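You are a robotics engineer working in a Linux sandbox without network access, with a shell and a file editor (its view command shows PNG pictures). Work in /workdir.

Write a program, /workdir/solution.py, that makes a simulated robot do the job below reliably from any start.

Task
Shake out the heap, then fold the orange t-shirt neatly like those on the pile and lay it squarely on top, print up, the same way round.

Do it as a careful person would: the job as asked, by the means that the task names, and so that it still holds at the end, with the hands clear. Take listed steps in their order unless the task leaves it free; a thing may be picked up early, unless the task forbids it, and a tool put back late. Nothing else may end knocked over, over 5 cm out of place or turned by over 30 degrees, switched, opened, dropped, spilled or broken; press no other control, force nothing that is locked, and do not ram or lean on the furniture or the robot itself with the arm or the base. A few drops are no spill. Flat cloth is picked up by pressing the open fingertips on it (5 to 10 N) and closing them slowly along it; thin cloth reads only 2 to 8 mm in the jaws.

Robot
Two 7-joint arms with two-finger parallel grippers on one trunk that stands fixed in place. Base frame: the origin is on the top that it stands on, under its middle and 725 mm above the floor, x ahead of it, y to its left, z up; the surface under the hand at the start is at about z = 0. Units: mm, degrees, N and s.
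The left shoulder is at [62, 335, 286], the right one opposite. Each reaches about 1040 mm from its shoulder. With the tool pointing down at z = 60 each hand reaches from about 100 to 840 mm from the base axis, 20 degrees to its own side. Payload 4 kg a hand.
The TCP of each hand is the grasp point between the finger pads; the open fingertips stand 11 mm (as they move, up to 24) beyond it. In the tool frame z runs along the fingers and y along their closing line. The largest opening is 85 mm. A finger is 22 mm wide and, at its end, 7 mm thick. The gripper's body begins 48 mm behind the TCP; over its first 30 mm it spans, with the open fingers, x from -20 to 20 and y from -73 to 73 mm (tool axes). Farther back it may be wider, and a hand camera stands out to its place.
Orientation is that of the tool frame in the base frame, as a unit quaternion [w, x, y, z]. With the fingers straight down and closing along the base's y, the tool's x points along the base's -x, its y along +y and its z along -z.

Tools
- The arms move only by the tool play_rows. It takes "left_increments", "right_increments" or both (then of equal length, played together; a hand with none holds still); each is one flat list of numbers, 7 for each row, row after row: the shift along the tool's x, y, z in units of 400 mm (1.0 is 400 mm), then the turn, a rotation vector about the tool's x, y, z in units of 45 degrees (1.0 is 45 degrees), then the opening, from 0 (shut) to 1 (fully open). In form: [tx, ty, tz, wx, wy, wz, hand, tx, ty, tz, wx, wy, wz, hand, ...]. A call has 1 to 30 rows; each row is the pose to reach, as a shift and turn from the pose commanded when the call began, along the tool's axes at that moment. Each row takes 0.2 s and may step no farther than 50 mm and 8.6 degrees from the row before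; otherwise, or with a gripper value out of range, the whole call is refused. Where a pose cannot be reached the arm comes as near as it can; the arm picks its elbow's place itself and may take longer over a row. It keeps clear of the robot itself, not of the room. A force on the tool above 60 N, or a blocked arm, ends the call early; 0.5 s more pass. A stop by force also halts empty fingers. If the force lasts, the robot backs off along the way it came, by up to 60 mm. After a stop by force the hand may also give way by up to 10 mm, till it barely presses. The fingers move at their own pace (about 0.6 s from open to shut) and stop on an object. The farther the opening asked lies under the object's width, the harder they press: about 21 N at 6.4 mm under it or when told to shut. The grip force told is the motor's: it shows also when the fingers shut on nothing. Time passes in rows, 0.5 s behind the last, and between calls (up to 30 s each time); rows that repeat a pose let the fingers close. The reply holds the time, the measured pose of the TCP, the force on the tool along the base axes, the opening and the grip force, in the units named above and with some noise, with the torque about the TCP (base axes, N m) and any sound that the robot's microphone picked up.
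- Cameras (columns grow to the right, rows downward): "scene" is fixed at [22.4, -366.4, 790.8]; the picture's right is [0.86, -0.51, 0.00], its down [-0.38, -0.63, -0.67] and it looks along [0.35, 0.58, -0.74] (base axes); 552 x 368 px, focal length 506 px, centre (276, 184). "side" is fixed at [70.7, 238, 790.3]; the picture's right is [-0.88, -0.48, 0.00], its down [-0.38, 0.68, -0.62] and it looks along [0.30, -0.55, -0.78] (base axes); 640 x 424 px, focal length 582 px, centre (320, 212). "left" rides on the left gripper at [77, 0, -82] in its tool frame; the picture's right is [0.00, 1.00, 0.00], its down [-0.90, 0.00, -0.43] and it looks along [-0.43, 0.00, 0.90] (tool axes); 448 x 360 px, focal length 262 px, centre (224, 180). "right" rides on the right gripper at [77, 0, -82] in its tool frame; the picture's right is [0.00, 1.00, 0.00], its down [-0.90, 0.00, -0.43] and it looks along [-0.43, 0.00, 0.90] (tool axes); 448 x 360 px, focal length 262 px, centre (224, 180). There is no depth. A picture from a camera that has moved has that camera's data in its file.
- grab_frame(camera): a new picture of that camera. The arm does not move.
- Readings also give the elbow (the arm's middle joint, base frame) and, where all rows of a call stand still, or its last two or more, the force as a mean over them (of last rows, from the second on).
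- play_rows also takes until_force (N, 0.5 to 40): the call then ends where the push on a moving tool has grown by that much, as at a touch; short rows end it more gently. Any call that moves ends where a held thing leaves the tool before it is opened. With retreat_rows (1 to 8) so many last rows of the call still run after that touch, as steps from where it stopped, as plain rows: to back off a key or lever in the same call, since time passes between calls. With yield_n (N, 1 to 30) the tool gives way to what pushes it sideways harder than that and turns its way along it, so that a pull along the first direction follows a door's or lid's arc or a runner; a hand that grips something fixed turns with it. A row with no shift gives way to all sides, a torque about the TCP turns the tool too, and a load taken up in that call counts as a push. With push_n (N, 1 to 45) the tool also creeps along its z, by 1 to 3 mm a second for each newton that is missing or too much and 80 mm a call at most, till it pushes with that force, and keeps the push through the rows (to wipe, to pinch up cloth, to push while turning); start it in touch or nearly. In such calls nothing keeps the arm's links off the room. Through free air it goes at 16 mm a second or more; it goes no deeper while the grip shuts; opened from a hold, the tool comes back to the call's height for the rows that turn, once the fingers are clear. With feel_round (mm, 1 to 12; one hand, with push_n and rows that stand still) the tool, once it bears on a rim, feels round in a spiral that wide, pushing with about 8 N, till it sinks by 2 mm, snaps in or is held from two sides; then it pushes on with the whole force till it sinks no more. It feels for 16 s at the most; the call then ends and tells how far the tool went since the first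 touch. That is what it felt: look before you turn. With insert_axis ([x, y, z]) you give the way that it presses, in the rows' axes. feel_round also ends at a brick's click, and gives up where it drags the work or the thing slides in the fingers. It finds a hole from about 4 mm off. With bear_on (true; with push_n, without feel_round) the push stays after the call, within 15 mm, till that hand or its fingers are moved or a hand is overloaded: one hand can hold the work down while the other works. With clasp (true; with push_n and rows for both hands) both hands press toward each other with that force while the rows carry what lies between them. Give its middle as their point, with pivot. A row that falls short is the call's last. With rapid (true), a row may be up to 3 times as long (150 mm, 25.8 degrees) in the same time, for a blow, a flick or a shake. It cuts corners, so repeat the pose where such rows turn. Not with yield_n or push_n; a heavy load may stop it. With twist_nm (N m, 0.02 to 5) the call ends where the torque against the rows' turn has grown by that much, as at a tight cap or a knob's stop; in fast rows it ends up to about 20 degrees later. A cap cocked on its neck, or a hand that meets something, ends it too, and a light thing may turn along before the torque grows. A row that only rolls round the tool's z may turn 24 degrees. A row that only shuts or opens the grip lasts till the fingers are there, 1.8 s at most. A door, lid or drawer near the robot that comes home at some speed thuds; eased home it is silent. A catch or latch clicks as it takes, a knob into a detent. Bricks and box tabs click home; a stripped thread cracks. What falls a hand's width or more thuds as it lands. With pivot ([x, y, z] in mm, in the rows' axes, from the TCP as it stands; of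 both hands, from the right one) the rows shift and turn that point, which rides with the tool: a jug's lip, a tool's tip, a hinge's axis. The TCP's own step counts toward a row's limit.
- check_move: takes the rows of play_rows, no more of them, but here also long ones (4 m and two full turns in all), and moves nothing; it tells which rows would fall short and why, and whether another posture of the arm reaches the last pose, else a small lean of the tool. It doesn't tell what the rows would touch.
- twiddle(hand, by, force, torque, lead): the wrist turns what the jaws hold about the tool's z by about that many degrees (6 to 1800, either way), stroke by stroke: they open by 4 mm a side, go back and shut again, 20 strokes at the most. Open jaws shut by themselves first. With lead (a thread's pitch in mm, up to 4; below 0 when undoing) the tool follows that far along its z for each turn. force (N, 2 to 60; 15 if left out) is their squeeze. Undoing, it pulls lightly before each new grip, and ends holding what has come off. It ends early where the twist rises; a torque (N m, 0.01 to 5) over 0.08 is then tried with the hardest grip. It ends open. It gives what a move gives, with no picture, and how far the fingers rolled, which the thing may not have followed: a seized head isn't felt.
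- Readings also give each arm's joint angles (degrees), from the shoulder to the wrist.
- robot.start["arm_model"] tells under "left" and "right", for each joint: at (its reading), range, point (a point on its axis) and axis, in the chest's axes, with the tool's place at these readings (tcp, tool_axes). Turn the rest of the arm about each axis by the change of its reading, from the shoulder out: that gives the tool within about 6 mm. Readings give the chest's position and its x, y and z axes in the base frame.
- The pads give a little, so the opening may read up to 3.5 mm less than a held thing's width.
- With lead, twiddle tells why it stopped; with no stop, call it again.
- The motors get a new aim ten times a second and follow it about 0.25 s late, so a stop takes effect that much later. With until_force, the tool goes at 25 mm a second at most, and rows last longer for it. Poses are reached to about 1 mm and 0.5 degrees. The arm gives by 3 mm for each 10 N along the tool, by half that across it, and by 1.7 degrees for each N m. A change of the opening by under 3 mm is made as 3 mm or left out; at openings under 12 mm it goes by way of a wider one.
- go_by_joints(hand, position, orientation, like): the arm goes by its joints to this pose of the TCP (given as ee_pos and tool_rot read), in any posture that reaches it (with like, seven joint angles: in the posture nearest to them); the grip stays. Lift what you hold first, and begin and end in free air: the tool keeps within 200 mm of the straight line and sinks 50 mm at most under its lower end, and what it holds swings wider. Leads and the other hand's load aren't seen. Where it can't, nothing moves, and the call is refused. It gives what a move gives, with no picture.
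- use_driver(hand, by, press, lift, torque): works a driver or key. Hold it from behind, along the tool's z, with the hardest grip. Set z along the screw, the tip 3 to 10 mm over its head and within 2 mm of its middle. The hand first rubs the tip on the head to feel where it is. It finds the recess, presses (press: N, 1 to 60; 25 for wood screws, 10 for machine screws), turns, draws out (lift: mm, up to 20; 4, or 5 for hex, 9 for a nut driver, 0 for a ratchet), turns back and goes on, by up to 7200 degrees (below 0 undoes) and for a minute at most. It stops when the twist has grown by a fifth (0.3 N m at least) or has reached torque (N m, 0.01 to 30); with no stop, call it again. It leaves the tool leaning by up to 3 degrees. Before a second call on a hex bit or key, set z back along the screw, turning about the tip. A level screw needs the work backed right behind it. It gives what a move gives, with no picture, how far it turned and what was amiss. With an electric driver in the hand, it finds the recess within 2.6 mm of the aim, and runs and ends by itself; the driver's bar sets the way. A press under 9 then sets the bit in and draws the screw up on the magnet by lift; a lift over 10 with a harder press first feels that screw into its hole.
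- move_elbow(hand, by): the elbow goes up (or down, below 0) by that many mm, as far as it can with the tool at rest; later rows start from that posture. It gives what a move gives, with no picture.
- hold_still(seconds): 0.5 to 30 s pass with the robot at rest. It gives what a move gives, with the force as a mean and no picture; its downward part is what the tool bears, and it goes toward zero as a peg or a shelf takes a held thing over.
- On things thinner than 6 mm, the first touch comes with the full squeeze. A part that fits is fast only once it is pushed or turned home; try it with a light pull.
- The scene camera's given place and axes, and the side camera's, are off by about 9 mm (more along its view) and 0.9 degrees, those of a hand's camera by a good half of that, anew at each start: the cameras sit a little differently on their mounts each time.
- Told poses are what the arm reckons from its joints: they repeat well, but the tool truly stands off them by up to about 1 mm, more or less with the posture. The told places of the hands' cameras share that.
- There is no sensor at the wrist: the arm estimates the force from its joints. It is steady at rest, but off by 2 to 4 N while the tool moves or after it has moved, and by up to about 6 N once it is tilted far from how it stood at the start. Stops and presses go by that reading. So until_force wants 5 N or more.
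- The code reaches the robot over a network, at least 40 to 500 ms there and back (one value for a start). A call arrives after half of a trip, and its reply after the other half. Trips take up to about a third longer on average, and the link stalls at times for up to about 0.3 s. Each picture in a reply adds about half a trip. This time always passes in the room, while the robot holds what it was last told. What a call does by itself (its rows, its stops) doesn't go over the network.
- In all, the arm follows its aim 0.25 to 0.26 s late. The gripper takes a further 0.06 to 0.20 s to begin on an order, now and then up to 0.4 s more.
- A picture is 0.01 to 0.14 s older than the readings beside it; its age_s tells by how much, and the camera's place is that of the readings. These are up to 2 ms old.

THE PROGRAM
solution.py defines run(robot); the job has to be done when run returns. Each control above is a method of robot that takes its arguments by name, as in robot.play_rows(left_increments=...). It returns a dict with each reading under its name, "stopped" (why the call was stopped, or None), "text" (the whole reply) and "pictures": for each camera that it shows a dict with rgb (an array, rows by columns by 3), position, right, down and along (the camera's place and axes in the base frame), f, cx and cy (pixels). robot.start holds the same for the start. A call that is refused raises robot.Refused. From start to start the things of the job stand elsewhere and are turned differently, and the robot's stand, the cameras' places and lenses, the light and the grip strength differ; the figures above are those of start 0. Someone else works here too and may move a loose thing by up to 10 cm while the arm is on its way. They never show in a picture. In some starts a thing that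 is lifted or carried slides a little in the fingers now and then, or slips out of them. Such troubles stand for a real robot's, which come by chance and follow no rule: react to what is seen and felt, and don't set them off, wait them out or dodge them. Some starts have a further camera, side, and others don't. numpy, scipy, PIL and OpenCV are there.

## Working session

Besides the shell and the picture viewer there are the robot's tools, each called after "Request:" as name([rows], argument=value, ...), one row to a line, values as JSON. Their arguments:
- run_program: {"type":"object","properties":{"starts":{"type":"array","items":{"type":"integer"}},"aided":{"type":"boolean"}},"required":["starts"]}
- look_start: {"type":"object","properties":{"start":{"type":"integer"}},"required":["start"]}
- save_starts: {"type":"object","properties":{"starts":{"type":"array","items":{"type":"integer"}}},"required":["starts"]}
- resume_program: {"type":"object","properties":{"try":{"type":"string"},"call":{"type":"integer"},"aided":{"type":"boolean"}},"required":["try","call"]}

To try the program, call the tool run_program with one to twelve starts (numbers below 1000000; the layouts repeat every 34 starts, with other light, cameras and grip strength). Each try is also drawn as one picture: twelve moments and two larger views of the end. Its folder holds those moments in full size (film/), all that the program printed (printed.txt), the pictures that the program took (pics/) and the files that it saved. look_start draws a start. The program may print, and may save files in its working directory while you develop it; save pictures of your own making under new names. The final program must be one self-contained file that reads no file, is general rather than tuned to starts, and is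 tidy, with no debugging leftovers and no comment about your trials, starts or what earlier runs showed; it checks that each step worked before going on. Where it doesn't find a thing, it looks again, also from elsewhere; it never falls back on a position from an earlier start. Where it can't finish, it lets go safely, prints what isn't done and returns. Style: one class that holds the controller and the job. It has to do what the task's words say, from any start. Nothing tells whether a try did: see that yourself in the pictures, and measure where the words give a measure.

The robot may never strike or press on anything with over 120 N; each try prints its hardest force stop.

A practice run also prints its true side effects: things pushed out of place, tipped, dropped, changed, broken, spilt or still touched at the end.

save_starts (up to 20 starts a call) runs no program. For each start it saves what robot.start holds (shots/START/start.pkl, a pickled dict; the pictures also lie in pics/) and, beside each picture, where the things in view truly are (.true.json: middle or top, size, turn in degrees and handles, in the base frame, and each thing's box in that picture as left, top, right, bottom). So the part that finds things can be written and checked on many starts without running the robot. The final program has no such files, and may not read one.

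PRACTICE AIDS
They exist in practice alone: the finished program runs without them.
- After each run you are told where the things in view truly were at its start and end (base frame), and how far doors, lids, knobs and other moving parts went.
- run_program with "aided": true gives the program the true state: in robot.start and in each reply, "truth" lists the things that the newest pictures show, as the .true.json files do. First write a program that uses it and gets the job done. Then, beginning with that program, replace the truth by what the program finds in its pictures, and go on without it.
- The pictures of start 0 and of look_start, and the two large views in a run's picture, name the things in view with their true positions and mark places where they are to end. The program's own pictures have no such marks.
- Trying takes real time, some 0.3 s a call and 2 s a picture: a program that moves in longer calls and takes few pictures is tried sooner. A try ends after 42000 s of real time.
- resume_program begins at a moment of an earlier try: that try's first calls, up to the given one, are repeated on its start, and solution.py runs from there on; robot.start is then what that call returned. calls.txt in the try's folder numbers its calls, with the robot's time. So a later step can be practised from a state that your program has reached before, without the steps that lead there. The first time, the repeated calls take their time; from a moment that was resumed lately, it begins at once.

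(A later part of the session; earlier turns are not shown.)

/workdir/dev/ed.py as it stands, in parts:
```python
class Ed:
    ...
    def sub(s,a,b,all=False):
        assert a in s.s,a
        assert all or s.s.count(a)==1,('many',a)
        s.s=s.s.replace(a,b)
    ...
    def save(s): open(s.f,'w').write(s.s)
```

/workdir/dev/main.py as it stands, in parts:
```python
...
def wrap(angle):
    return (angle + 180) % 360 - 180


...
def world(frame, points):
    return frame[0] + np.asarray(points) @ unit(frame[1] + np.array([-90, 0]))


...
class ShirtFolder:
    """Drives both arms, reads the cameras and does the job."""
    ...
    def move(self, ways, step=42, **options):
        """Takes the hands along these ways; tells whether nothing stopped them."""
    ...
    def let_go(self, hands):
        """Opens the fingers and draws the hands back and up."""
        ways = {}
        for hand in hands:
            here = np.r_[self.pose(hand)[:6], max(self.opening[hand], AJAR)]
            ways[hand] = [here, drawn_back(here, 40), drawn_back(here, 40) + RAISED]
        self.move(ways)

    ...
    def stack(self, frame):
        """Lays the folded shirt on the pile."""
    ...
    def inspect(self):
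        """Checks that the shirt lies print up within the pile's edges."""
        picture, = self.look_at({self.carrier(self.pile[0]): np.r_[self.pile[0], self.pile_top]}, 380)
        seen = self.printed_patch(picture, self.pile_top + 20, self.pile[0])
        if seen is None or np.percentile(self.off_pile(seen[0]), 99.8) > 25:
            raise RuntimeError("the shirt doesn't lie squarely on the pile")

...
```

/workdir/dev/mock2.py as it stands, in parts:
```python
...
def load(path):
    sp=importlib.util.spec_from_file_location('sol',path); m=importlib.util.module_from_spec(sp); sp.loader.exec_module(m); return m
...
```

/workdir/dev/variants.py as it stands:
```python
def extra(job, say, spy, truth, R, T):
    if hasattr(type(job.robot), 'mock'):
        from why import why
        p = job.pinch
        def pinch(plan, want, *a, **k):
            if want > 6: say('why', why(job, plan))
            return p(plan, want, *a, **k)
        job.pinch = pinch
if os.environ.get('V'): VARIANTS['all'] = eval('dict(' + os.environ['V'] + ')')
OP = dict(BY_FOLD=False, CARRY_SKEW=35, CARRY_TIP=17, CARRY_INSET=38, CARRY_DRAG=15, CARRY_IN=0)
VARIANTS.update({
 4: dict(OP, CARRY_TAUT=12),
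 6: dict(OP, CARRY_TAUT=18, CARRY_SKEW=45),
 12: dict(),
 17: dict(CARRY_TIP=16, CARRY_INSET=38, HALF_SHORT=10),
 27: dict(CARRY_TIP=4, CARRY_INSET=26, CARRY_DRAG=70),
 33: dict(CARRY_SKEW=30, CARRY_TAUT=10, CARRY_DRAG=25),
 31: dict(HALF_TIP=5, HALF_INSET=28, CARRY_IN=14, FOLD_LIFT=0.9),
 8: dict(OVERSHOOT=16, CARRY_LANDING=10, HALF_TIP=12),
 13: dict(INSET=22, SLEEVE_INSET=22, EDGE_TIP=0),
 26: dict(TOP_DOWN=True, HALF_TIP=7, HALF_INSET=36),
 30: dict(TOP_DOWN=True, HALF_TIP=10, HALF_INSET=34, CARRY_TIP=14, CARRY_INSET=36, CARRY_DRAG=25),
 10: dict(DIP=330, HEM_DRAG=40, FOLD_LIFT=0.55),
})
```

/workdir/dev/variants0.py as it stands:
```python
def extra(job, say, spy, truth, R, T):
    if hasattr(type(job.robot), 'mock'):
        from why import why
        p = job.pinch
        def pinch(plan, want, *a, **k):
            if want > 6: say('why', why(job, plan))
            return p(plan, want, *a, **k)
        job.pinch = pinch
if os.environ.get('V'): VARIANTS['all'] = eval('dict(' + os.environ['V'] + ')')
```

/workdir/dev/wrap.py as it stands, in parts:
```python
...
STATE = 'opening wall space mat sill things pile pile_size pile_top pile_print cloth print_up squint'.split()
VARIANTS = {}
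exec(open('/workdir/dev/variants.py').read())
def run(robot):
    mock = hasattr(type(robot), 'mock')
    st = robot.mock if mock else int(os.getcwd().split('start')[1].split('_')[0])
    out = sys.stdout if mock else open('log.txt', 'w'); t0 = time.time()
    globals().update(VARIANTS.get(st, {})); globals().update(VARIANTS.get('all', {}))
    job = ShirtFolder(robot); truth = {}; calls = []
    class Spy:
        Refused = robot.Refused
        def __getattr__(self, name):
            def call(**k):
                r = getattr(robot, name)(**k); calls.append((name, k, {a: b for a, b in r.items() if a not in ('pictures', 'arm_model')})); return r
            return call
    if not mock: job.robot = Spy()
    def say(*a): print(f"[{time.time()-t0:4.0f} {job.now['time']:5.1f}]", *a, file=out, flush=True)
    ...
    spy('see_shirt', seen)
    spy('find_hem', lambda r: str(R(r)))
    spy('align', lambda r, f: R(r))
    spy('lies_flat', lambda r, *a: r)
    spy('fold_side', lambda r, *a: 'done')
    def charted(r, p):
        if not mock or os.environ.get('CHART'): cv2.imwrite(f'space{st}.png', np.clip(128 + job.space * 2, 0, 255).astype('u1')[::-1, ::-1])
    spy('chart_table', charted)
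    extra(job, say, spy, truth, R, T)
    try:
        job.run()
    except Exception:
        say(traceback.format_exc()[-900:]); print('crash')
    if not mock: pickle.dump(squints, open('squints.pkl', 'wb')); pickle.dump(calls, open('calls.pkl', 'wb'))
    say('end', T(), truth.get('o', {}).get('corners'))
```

View /tmp/a.jpg

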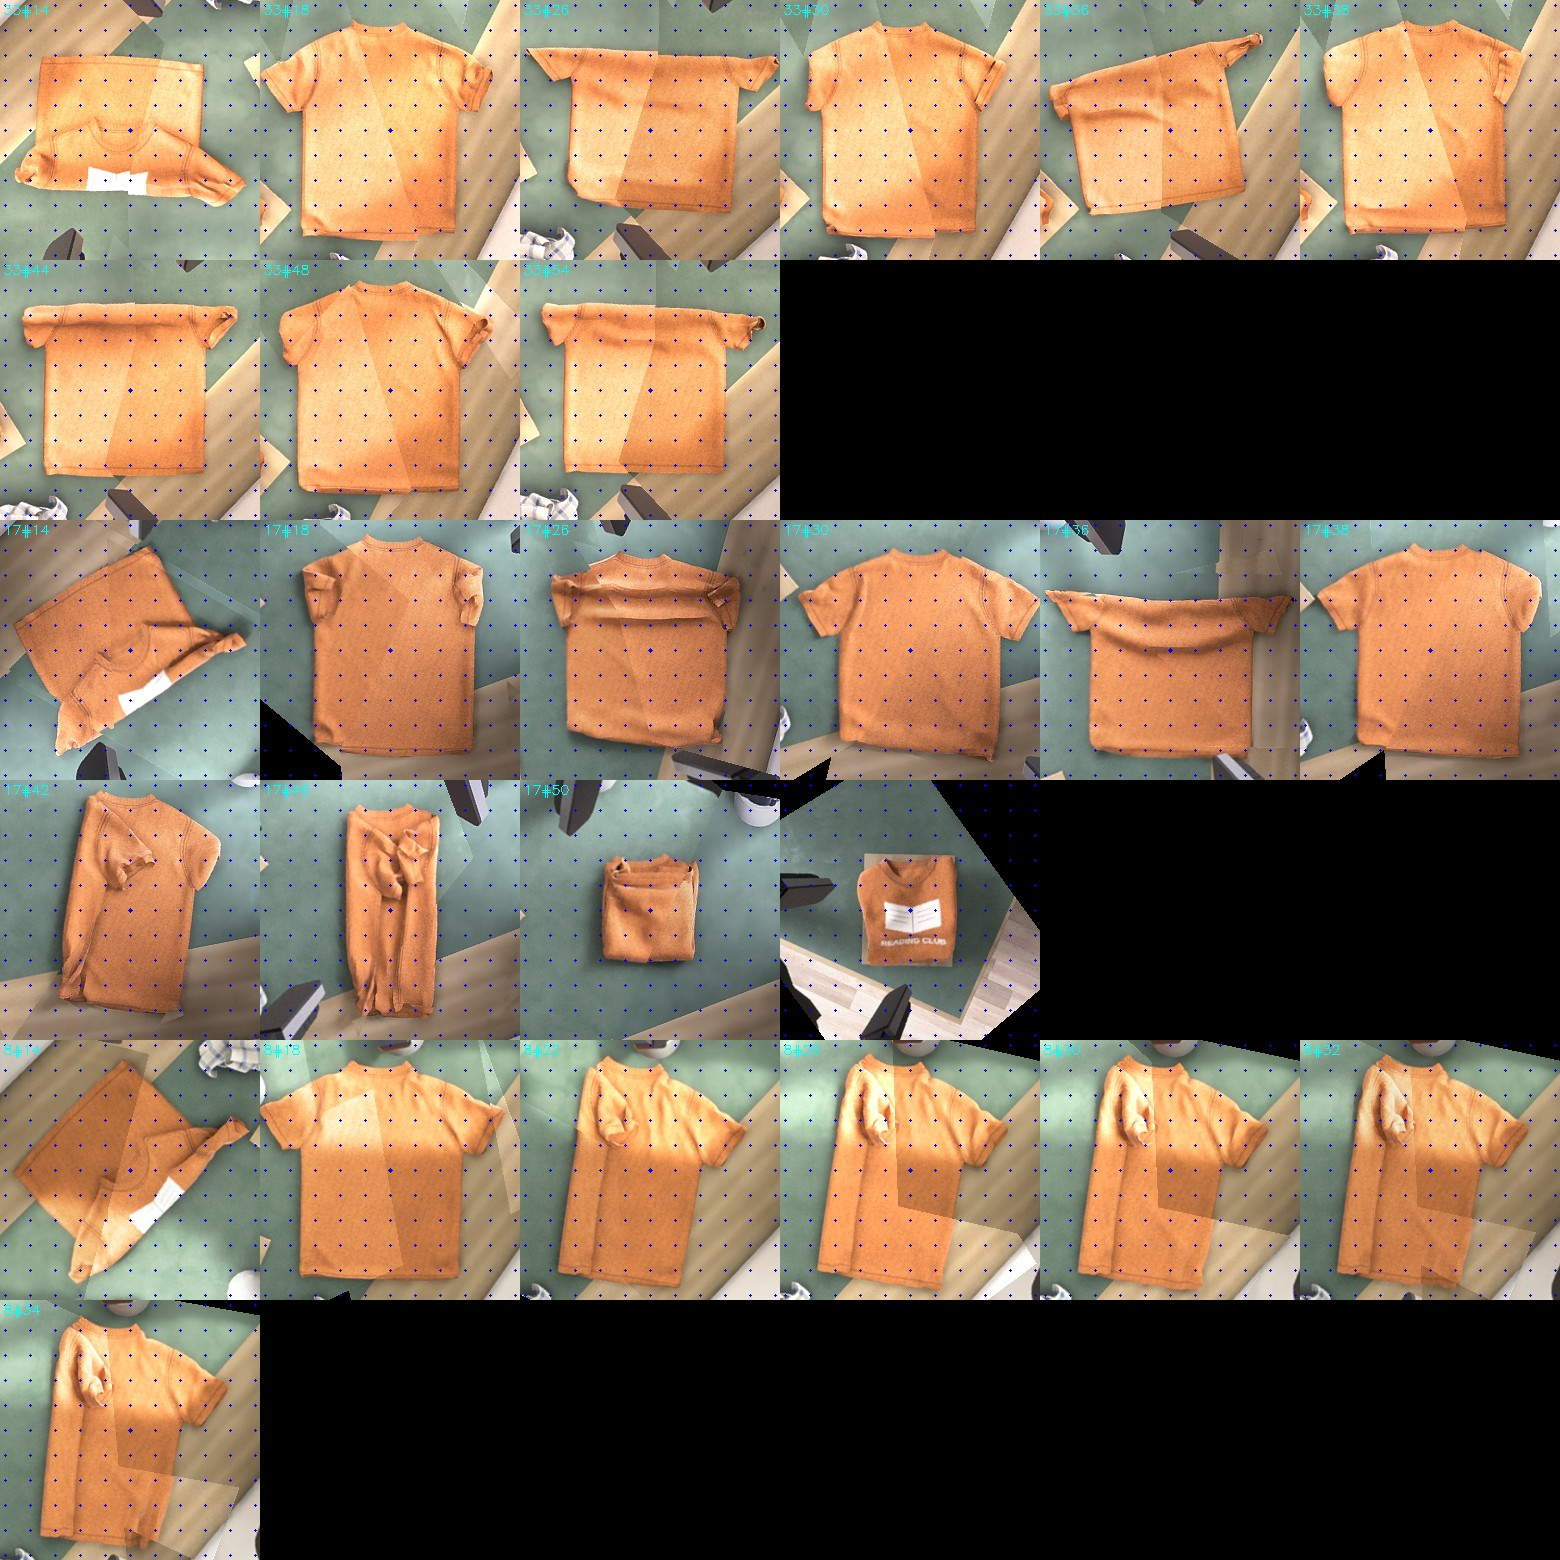

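```bash
cd /workdir; RES=1.9 SKIP=2 N=5 python3 dev/stages.py /tmp/a.jpg 013 27 31 10 26 30; cat dev/piles.json | head -c 1500; echo; sed -n 1,12p runs/013_start31/calls.txt; tail -32 runs/013_start31/calls.txt; ls runs/013_start31/film; grep -h "study_pile" runs/01[23]*/log.txt | cut -c14-100
```

```text
{"23":[[-75,-529],1],"21":[[-87,-649],16]}

1 2.6 s go_by_joints
2 6.7 s go_by_joints
3 6.9 s grab_frame
4 7.2 s grab_frame
5 11.6 s play_rows
6 11.8 s grab_frame
7 13.3 s play_rows
8 13.5 s grab_frame
9 22.9 s play_rows
10 25.0 s go_by_joints
11 25.2 s grab_frame
12 25.6 s grab_frame
102 255.9 s go_by_joints
103 257.8 s play_rows
104 258.0 s grab_frame
105 258.3 s grab_frame
106 260.7 s play_rows
107 263.4 s play_rows
108 268.1 s play_rows
109 270.2 s play_rows
110 272.9 s play_rows
111 275.4 s play_rows
112 275.6 s grab_frame
113 275.9 s grab_frame
114 279.8 s play_rows
115 281.4 s go_by_joints
116 281.6 s grab_frame
117 283.7 s play_rows
118 283.9 s grab_frame
119 290.9 s play_rows
120 293.0 s go_by_joints
121 294.5 s go_by_joints
122 295.6 s play_rows
123 295.9 s grab_frame
124 296.3 s grab_frame
125 297.7 s play_rows
126 300.4 s play_rows
127 307.1 s play_rows
128 310.2 s play_rows
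129 312.9 s play_rows
130 322.2 s go_by_joints
131 325.3 s go_by_joints
132 326.7 s play_rows
133 326.9 s grab_frame
00_0s.png
01_23s.png
02_49s.png
03_62s.png
04_96s.png
05_119s.png
06_144s.png
07_172s.png
08_207s.png
09_236s.png
10_280s.png
11_327s.png
study_pile ([[390, -365], 49], [189, 225], 43, 'T', ([397.0, -362.0, 37.0], 48.0))
study_pile ([[399, -359], 49], [188, 225], 44, 'T', ([397.0, -362.0, 37.0], 48.0))
study_pile ([[450, -483], 58], [188, 224], 32, 'T', ([453.0, -484.0, 37.0], 58.0))
study_pile ([[454, -526], 69], [188, 227], 27, 'T', ([451.0, -524.0, 37.0], 68.0))
study_pile ([[451, -525], 69], [186, 222], 34, 'T', ([451.0, -524.0, 37.0], 68.0))
study_pile ([[359, -445], 59], [188, 225], 34, 'T', ([359.0, -436.0, 37.0], 58.0))
study_pile ([[362, -430], 58], [186, 222], 37, 'T', ([359.0, -436.0, 37.0], 58.0))
study_pile ([[376, -445], 68], [188, 224], 51, 'T', ([381.0, -443.0, 37.0], 69.0))
study_pile ([[438, -431], 65], [190, 228], 45, 'T', ([434.0, -431.0, 37.0], 64.0))
study_pile ([[438, -431], 65], [191, 230], 43, 'T', ([434.0, -431.0, 37.0], 64.0))
study_pile ([[401, -455], 19], [187, 224], 38, 'T', ([409.0, -448.0, 37.0], 17.0))
study_pile ([[404, -406], 29], [199, 248], 41, 'T', ([391.0, -408.0, 37.0], 31.0))
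study_pile ([[401, -406], 29], [197, 231], 45, 'T', ([392.0, -411.0, 37.0], 31.0))
study_pile ([[450, -536], 15], [188, 226], 40, 'T', ([458.0, -536.0, 37.0], 15.0))
study_pile ([[450, -539], 16], [190, 226], 39, 'T', ([458.0, -536.0, 37.0], 15.0))
study_pile ([[552, -541], 45], [185, 225], 41, 'T', ([550.0, -541.0, 37.0], 44.0))
study_pile ([[549, -541], 45], [185, 222], 42, 'T', ([550.0, -541.0, 37.0], 44.0))
study_pile ([[376, -507], 58], [186, 222], 53, 'T', ([381.0, -508.0, 37.0], 57.0))
study_pile ([[327, -572], 25], [189, 230], 55, 'T', ([325.0, -566.0, 37.0], 24.0))
study_pile ([[390, -365], 49], [188, 229], 46, 'T', ([397.0, -362.0, 37.0], 48.0))
study_pile ([[395, -363], 48], [189, 228], 44, 'T', ([397.0, -362.0, 37.0], 48.0))
study_pile ([[450, -483], 58], [188, 228], 32, 'T', ([453.0, -484.0, 37.0], 58.0))
study_pile ([[450, -485], 58], [188, 227], 33, 'T', ([453.0, -484.0, 37.0], 58.0))
study_pile ([[205, -629], 360], [186, 227], 38, 'T', ([204.0, -618.0, 37.0], -1.0))
study_pile ([[209, -629], 0], [186, 230], 38, 'T', ([204.0, -618.0, 37.0], -1.0))
study_pile ([[204, -628], 358], [186, 226], 40, 'T', ([204.0, -618.0, 37.0], -1.0))
study_pile ([[452, -526], 68], [189, 229], 27, 'T', ([451.0, -524.0, 37.0], 68.0))
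study_pile ([[450, -516], 69], [188, 229], 29, 'T', ([449.0, -515.0, 37.0], 69.0))
study_pile ([[359, -444], 57], [191, 230], 32, 'T', ([359.0, -436.0, 37.0], 58.0))
study_pile ([[360, -437], 59], [189, 230], 33, 'T', ([359.0, -436.0, 37.0], 58.0))
study_pile ([[378, -444], 70], [188, 230], 50, 'T', ([381.0, -443.0, 37.0], 69.0))
study_pile ([[380, -445], 69], [187, 228], 53, 'T', ([381.0, -443.0, 37.0], 69.0))
study_pile ([[437, -431], 63], [190, 231], 45, 'T', ([434.0, -431.0, 37.0], 64.0))
study_pile ([[425, -431], 63], [200, 231], 44, 'T', ([434.0, -431.0, 37.0], 64.0))
study_pile ([[401, -455], 18], [190, 231], 36, 'T', ([409.0, -448.0, 37.0], 17.0))
study_pile ([[407, -449], 18], [188, 229], 38, 'T', ([409.0, -448.0, 37.0], 17.0))
study_pile ([[399, -407], 30], [201, 244], 41, 'T', ([391.0, -408.0, 37.0], 31.0))
study_pile ([[450, -536], 16], [191, 231], 37, 'T', ([458.0, -536.0, 37.0], 15.0))
study_pile ([[456, -536], 16], [189, 230], 38, 'T', ([458.0, -536.0, 37.0], 15.0))
study_pile ([[552, -541], 45], [186, 229], 41, 'T', ([550.0, -541.0, 37.0], 44.0))
study_pile ([[551, -543], 45], [188, 226], 42, 'T', ([550.0, -541.0, 37.0], 44.0))
study_pile ([[376, -509], 58], [188, 228], 50, 'T', ([381.0, -508.0, 37.0], 57.0))
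```

View /tmp/a.jpg

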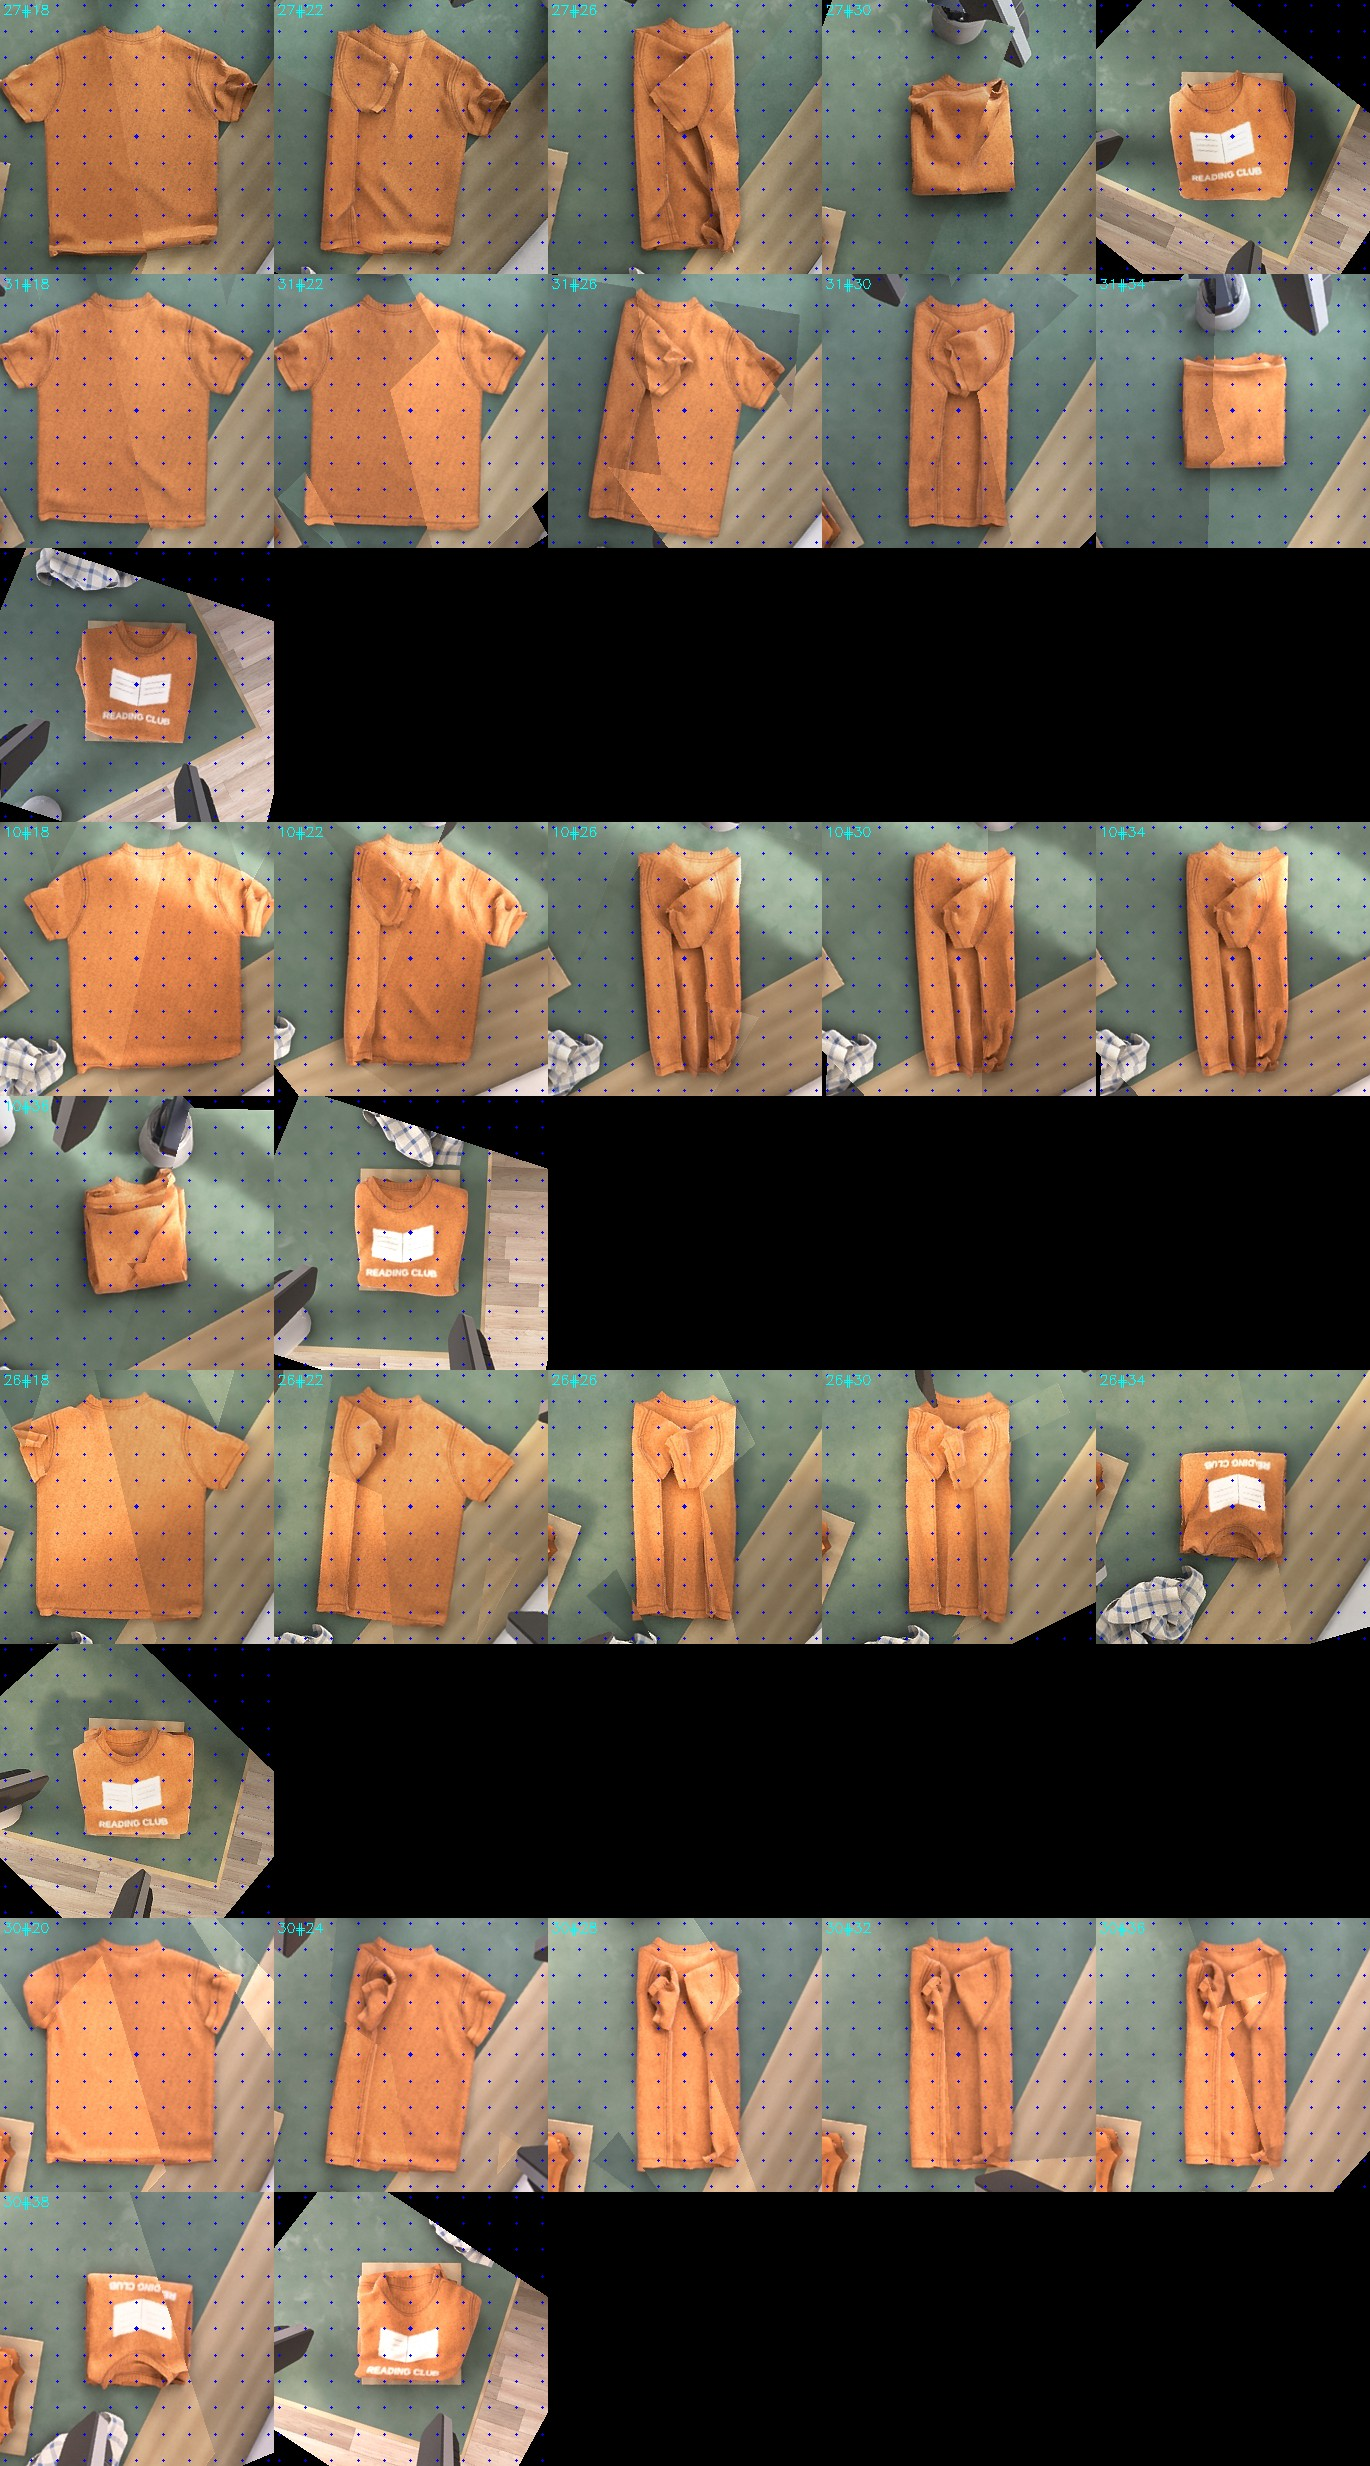

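```bash
cd /workdir; grep -E "see_shirt|align|corners|pinch" runs/013_start31/log.txt | cut -c1-170 | tail -12; ls runs/013_start31/pics | grep -c side;  grep -E "see_shirt|align" runs/013_start27/log.txt | cut -c1-100 | tail -6; ls runs/013_start27/pics | grep -c side; cat dev/ed.py; cat dev/mos.py; head -c 600 runs/011_start9/log.txt; ls runs/011_start9
```

```text
[2634 179.4] see_shirt #22 c48 area 152 print False T own[[557, 39], [472, -270], [135, -254], [250, 196]] neck[106, -14, 2] open1.0 top23.0
[2760 196.1] pinch (True, 'want', 0, [(2.0, 28), (2.0, 28)], {'r': ([447, -268], 'l-3p0', 30), 'l': ([141, -265], 'l-3p25', 30)}, 54)
[2959 207.2] see_shirt #26 c58 area 116 print False T own[[557, 39], [505, -150], [222, 20], [251, 199]] neck[108, -10, 2] open0.76 top25.0
[3133 230.1] pinch (True, 'want', 0, [(2.0, 27), (2.9, 27)], {'r': ([536, 47], 'l-3p0', 31), 'l': ([264, 206], 'l-3p6', 29)}, 64)
[3429 243.6] see_shirt #30 c69 area 83 print False T own[[524, -74], [505, -152], [214, 10], [175, -56]] neck[107, -17, 2] open0.55 top31.0
[3429 243.6] align [[[519, -120], 164], 440]
[3429 243.6] corners [[-80, -7], [83, 2]]
[3429 243.6] corners [[-83, -422], [83, -430]]
[3576 263.4] pinch (True, 'want', 0, [(3.2, 28), (2.0, 31)], {'r': ([505, -199], 'l-5p0', 10), 'l': ([540, -39], 'l-5p0', 5)}, 75)
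[3808 275.4] see_shirt #34 c79 area 42 print False T own[[116, 53], [91, -48], [208, 13], [170, -54]] neck[105, -18, 2] open0.28 top36.0
[3827 283.7] corners [[-69, -6], [75, 5]]
[4008 300.4] pinch (True, 'want', 0, [(5.2, 32), (5.9, 35)], {'r': ([291, -126], 'l-10p5', 25), 'l': ([319, 17], 'l-10p2', 29)}, 88)
2
[2373 155.8] see_shirt #18 c41 area 148 print False T own[[552, 65], [511, -230], [174, -248], [273,
[2373 155.8] align [[[537, -64], 175], 428]
[2735 189.9] see_shirt #22 c53 area 114 print False T own[[553, 66], [523, -96], [204, 2], [273, 201
[3112 217.2] see_shirt #26 c63 area 83 print False T own[[551, -21], [522, -103], [205, -12], [249, 
[3112 217.2] align [[[545, -76], 172], 437]
[3461 247.2] see_shirt #30 c74 area 42 print False T own[[146, 35], [142, -56], [198, -12], [236, -9
2
class Ed:
    def __init__(s,f='/workdir/dev/main.py'): s.f=f; s.s=open(f).read()
    def sub(s,a,b,all=False):
        assert a in s.s,a
        assert all or s.s.count(a)==1,('many',a)
        s.s=s.s.replace(a,b)
    def block(s,start,end,new):
        i=s.s.index(start); j=s.s.index(end,i); s.s=s.s[:i]+new+s.s[j:]
    def save(s): open(s.f,'w').write(s.s)
# mos.py out cols cx cy heading W H res z  run:idx ...   (idx-th left/right pair of a run) ; up = heading
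import sys,json,glob,cv2,numpy as np,os
def load(f):
    p=json.load(open(f.replace('.png','.json'))); p['rgb']=cv2.imread(f)[...,::-1].copy()
    d=os.path.dirname(os.path.dirname(f))
    if os.path.exists(d+'/squints.pkl'):
        import pickle; S=pickle.load(open(d+'/squints.pkl','rb')); fs=[g for g in sorted(glob.glob(d+'/pics/*_left.png')+glob.glob(d+'/pics/*_right.png')) if not os.path.basename(g).startswith('000')]
        if f in fs and fs.index(f)<len(S): p['cx']+=S[fs.index(f)][0]; p['cy']+=S[fs.index(f)][1]
    return p
def ortho(ps,c,heading,W,H,res,z):
    e=np.array([np.cos(np.radians(heading)),np.sin(np.radians(heading))]); r=np.array([e[1],-e[0]])
    Y,X=np.meshgrid(np.arange(H/2,-H/2,-res),np.arange(-W/2,W/2,res),indexing='ij')
    Q=np.dstack([c[0]+X*r[0]+Y*e[0],c[1]+X*r[1]+Y*e[1],np.full(X.shape,z)]); out=np.zeros(X.shape+(3,),np.uint8); best=np.full(X.shape,-1e9)
    for p in ps:
        P=Q-p['position']; w=P@p['along']; u=P@p['right']/w*p['f']+p['cx']-.5; v=P@p['down']/w*p['f']+p['cy']-.5
        im=cv2.remap(p['rgb'],u.astype('f4'),v.astype('f4'),cv2.INTER_CUBIC); h,wd=p['rgb'].shape[:2]
        ok=(w>0)&(u>0)&(u<wd-1)&(v>0)&(v<h-1); sc=np.where(ok,-np.linalg.norm(P[...,:2],axis=-1)-1000*((v>205)&(wd<500)),-1e9)
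        m=sc>best; out[m]=im[m]; best[m]=sc[m]
    for y in range(-int(H/2)//50*50,int(H/2)+1,50):
        for x in range(-int(W/2)//50*50,int(W/2)+1,50): cv2.circle(out,(int((x+W/2)/res),int((H/2-y)/res)),2 if x==0 and y==0 else 1,(0,0,255),-1)
    return out
def looks(run):
    fs=sorted(glob.glob(f'/workdir/runs/{run}/pics/*_left.png')+glob.glob(f'/workdir/runs/{run}/pics/*_right.png')); G=[]; last=-9
    for f in fs:
        k=int(os.path.basename(f)[:3])
        if k==0: continue
        if k>last+1: G.append([])
        G[-1].append(f); last=k
    return G
if __name__=='__main__':
    out,cols=sys.argv[1],int(sys.argv[2]); cx,cy,hd,W,H,res,z=map(float,sys.argv[3:10]); ims=[]
    for a in sys.argv[10:]:
        run,ks=a.split(':'); run=run.replace('s','_start')
        for k in ks.split(','):
            G=looks(run); im=ortho([load(f) for f in G[int(k)]] if int(k)<len(G) else [],(cx,cy),hd,W,H,res,z); cv2.putText(im,f'{run[4:]}:{k}',(3,14),0,.45,(0,255,255),1); ims.append(im)
    while len(ims)%cols: ims.append(np.zeros_like(ims[0]))
    cv2.imwrite(out,np.vstack([np.hstack(ims[i:i+cols]) for i in range(0,len(ims),cols)])[...,::-1],[cv2.IMWRITE_JPEG_QUALITY,88])
calls.txt
film
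film.png
pics
printed.txt
solution.pyhead: cannot open 'runs/011_start9/log.txt' for reading: No such file or directory
```

```bash
cd /workdir; python3 - <<'E'
import sys; sys.path.insert(0,'dev')
from ed import Ed
e=Ed('dev/wrap.py')
e.sub("VARIANTS = {}\n","VARIANTS = {}; RESUME = None\n")
e.sub("    job = ShirtFolder(robot); truth","    resumed = not mock and robot.start['time'] > 1\n    if resumed: robot.start.setdefault('arm_model', pickle.load(open(f'/workdir/shots/{st}/start.pkl', 'rb'))['arm_model'])\n    job = ShirtFolder(robot); truth")
e.sub("    extra(job, say, spy, truth, R, T)\n","""    def film(tag):
        for cam in ('scene', 'side'):
            try: cv2.imwrite(f'shot_{tag}_{cam}.png', grab(camera=cam)['pictures'][cam]['rgb'][..., ::-1])
            except Exception: pass
    job.film = film
    extra(job, say, spy, truth, R, T)
    if resumed:
        vars(job).update(pickle.load(open('/workdir/runs/' + RESUME['state'], 'rb'))); job.work = lambda: RESUME['go'](job)
""")
e.save()
E
cp dev/variants0.py dev/variants.py; cat >> dev/variants.py <<'E'
def go(job):
    frame = (np.array([519., -120]), 164.)
    job.pile_top = 48; job.pile = (np.array([434., -431]), 64.); job.study_pile = lambda n: None
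    def lay(ways, step=34):
        cuts = [0, 1, 2, 6, 7, 8, 9, 10]
        for a, b in zip(cuts, cuts[1:]):
            job.move({h: w[a:b] for h, w in ways.items()}, step); job.film(b)
        job.let_go(ways); return True
    job.lay = lay
    job.stack(frame); job.inspect()
RESUME = dict(state='013_start31/state79.pkl', go=go)
E
cat dev/main.py dev/wrap.py > solution.py; sed -n 108,115p runs/013_start31/calls.txt
```

```text
108 268.1 s play_rows
109 270.2 s play_rows
110 272.9 s play_rows
111 275.4 s play_rows
112 275.6 s grab_frame
113 275.9 s grab_frame
114 279.8 s play_rows
115 281.4 s go_by_joints
```

Request:
resume_program(try="013_start31", call=113, aided=true)

```text
start 31: the program ran to its end; ended at 317 s after 33 calls; force stops 0; side effects: none; picture: runs/014_start31/film.png
truly, at the start (base frame, mm): orange t-shirt middle [388.0, -47.0, 32.0], its own corners (two of the hem, then the upper outer ends) [[326.0, -96.0, 1.0], [380.0, -48.0, 1.0], [486.0, -98.0, 1.0], [299.0, -16.0, 1.0]], the middle of its top edge [469.0, -16.0, 5.0], 20% lying open; checked duster middle [631.0, -256.0, 21.0], its own corners [[626.0, -284.0, 1.0], [588.0, -175.0, 1.0], [620.0, -208.0, 44.0], [648.0, -394.0, 1.0]], 21% lying open; folded orange t-shirt middle [409.0, -448.0, 37.0], turned -73.0 degrees; folded orange t-shirt middle [412.0, -441.0, 16.0], turned -75.0 degrees; shirt board middle [412.0, -442.0, 3.0], turned -74.0 degrees
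truly, at the end (base frame, mm): orange t-shirt middle [427.0, -434.0, 55.0], its own corners (two of the hem, then the upper outer ends) [[377.0, -330.0, 16.0], [541.0, -402.0, 21.0], [444.0, -375.0, 56.0], [466.0, -390.0, 55.0]], the middle of its top edge [485.0, -338.0, 34.0], 31% lying open; folded orange t-shirt middle [409.0, -449.0, 37.0], turned -73.0 degrees; folded orange t-shirt middle [412.0, -441.0, 16.0], turned -75.0 degrees; shirt board middle [412.0, -442.0, 3.0], turned -74.0 degrees; checked duster middle [631.0, -257.0, 21.0], its own corners [[626.0, -284.0, 1.0], [588.0, -176.0, 1.0], [622.0, -214.0, 42.0], [648.0, -394.0, 1.0]], 21% lying open
Not done: the shirt isn't neatly on the pile, because the shirt doesn't lie squarely on the pile
```

```bash
cd /workdir; cat runs/014_start31/log.txt | cut -c1-200; cat > dev/shots.py <<'E'
# shots.py out run cam x0 y0 x1 y1 zoom : the film taken during a dev run
import sys,glob,cv2,numpy as np,re
out,run,cam=sys.argv[1:4]; x0,y0,x1,y1=map(int,sys.argv[4:8]); z=float(sys.argv[8]); ims=[]
for f in sorted(glob.glob(f'/workdir/runs/{run}/shot_*_{cam}.png'),key=lambda f:int(f.split('shot_')[1].split('_')[0])):
    im=cv2.resize(cv2.imread(f)[y0:y1,x0:x1],None,fx=z,fy=z,interpolation=cv2.INTER_CUBIC); cv2.putText(im,f.split('shot_')[1][:-4],(3,14),0,.5,(0,255,255),1); ims.append(im)
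n=min(len(ims),max(1,1800//ims[0].shape[1]))
while len(ims)%n: ims.append(ims[0]*0)
cv2.imwrite(out,np.vstack([np.hstack(ims[i:i+n]) for i in range(0,len(ims),n)]),[cv2.IMWRITE_JPEG_QUALITY,88])
E
python3 dev/shots.py /tmp/a.jpg 014_start31 side 120 0 640 424 0.85; python3 dev/shots.py /tmp/b.jpg 014_start31 scene 100 0 552 368 0.95
```

```text
[   0 275.9] 31 None
[   0 275.9] corners [[-79, -6], [85, 6]]
[  46 284.3] swing ('left', True, 1)
[ 240 290.1] pinch (True, 'want', 0, [(4.0, 32), (6.8, 32)], {'r': ([287, -135], 'l-10p6', 25), 'l': ([321, 26], 'l-10p1', 27)}, 6)
[1412 316.3] swing ('right', True, 1)
[1415 316.3] end T own[[377, -330], [541, -402], [444, -375], [466, -390]] neck[485, -338, 34] open0.31 top83.0 [[298.0, -476.0, 63.0], [460.0, -565.0, 67.0], [569.0, -397.0, 34.0], [373.0, -313.0, 16
```

View /tmp/a.jpg

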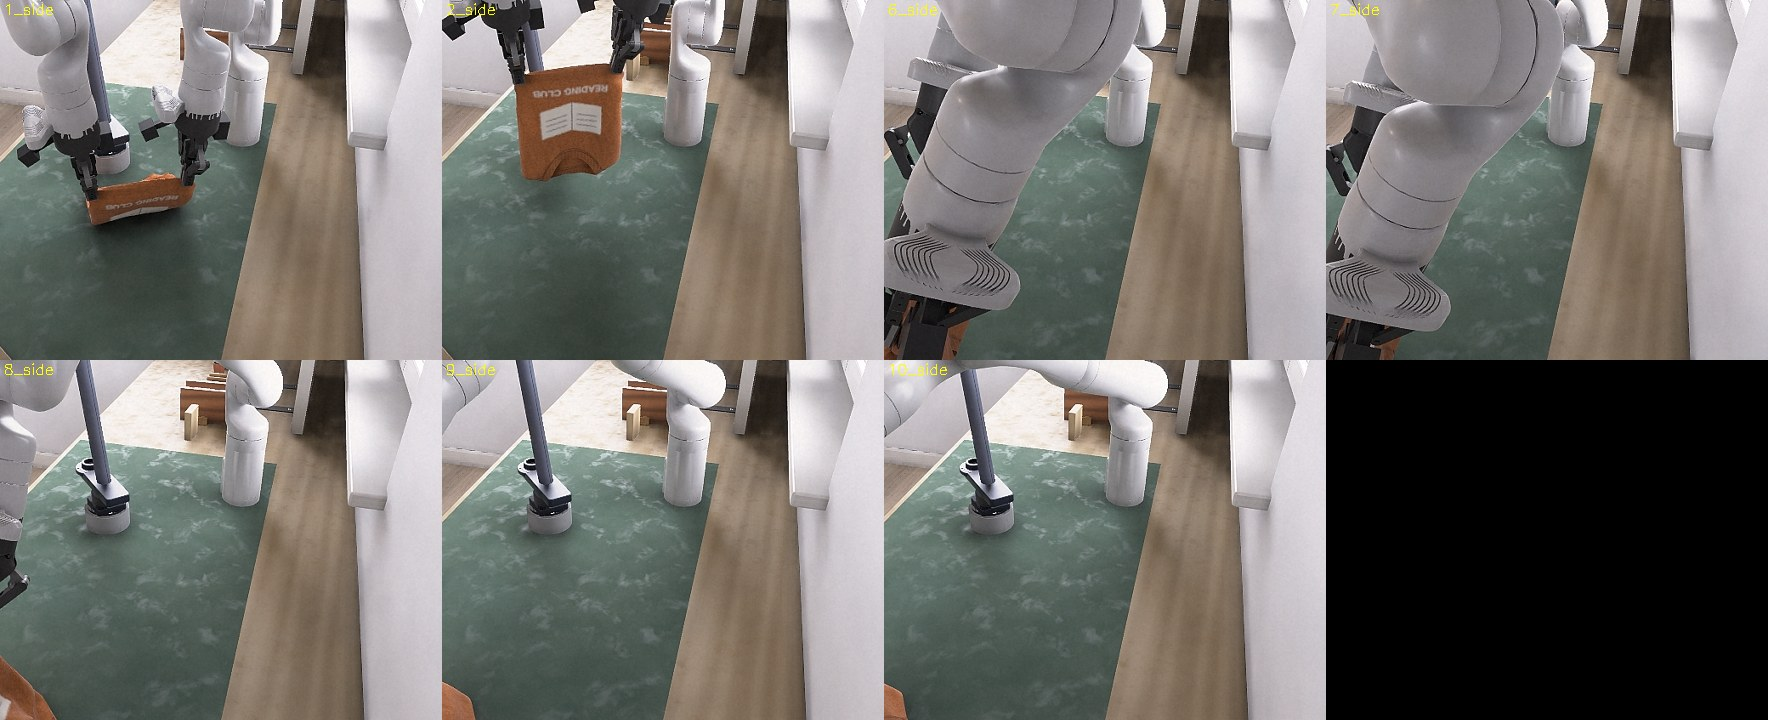

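View /tmp/b.jpg

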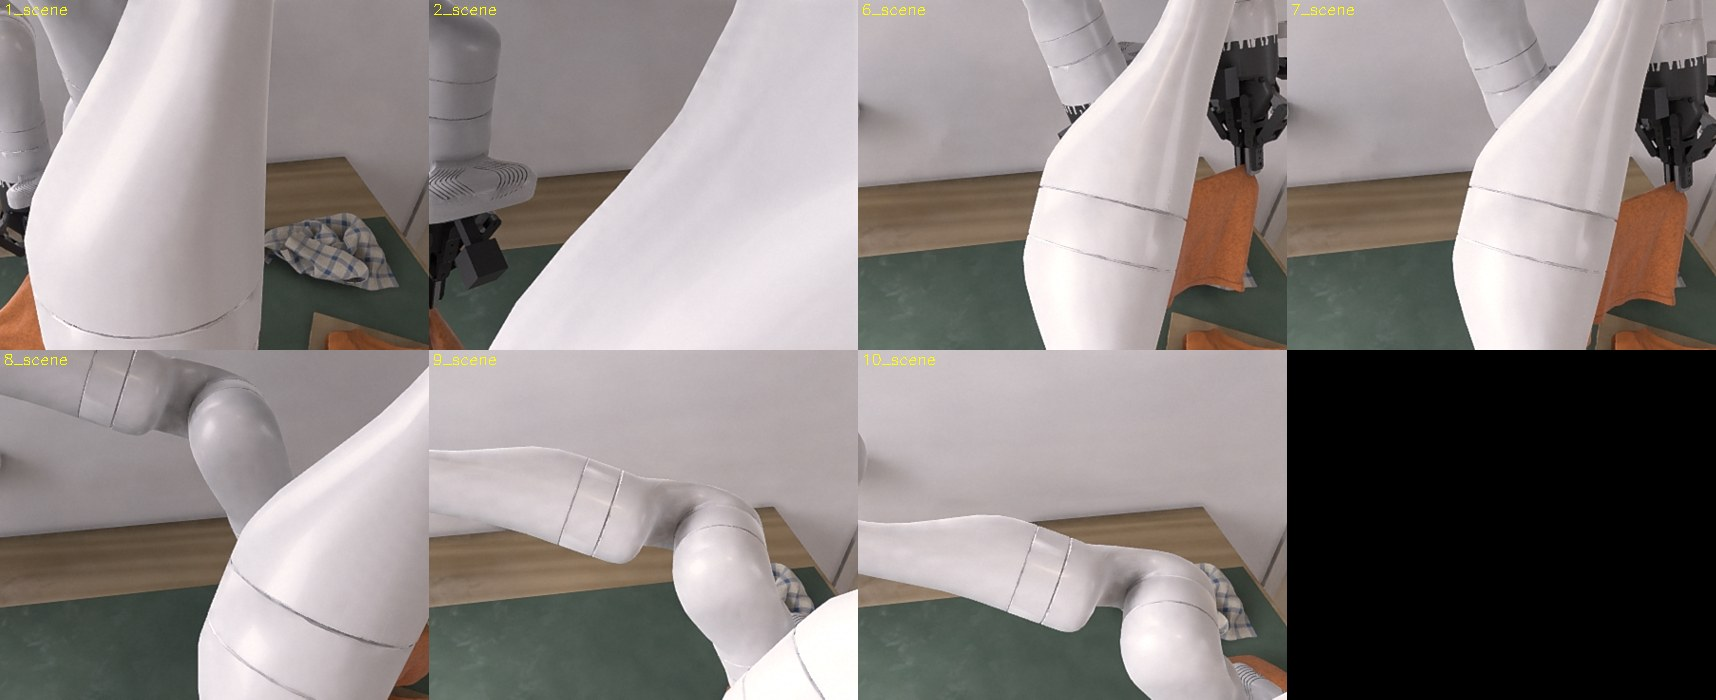

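```bash
cd /workdir; cat > dev/lay.py <<'E'
import json,glob,numpy as np,cv2,sys
sys.path.insert(0,'dev')
from main import world,unit
ims=[]
for st in range(34):
    T={}
    for f in glob.glob(f'shots/{st}/pics/*.true.json'):
        d=json.load(open(f)); d=d if isinstance(d,list) else d.get('things',d)
        for t in d: T[t['name']]=t
    im=np.full((260,220,3),255,np.uint8); P=lambda p:(int((300-p[1])/5),int((900-p[0])/5))
    P=lambda p:(int((350-p[1])/5),int((950-p[0])/5))
    cv2.circle(im,P((0,0)),7,(0,0,0),-1)
    for s in (1,-1): cv2.circle(im,P((62,335*s)),9,(90,90,90),-1)
    for n,t in T.items():
        c=np.array(t['centre'][:2])
        if n.startswith('folded'):
            F=(c,t['yaw']+90); cv2.polylines(im,[np.array([P(q) for q in world(F,[(-95,-115),(95,-115),(95,115),(-95,115)])])],True,(0,100,255),1); cv2.line(im,P(c),P(world(F,(0,300))),(0,0,255),1)
        elif n=='orange t-shirt': cv2.circle(im,P(c),18,(0,160,255),1)
        elif 'board' not in n:
            if 'corners' in t: cv2.fillPoly(im,[np.array([P(q) for q in t['corners']])],(200,100,0))
            else: cv2.circle(im,P(c),8,(0,160,0),-1); print(st,n)
    cv2.putText(im,str(st),(3,14),0,.5,(0,0,0),1); im[-1]=0; im[:,-1]=0; ims.append(im)
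ims+= [ims[0]*0]*2
cv2.imwrite('/tmp/a.png',np.vstack([np.hstack(ims[i:i+9]) for i in range(0,36,9)]))
E
python3 dev/lay.py
```

```text
(no output)
```

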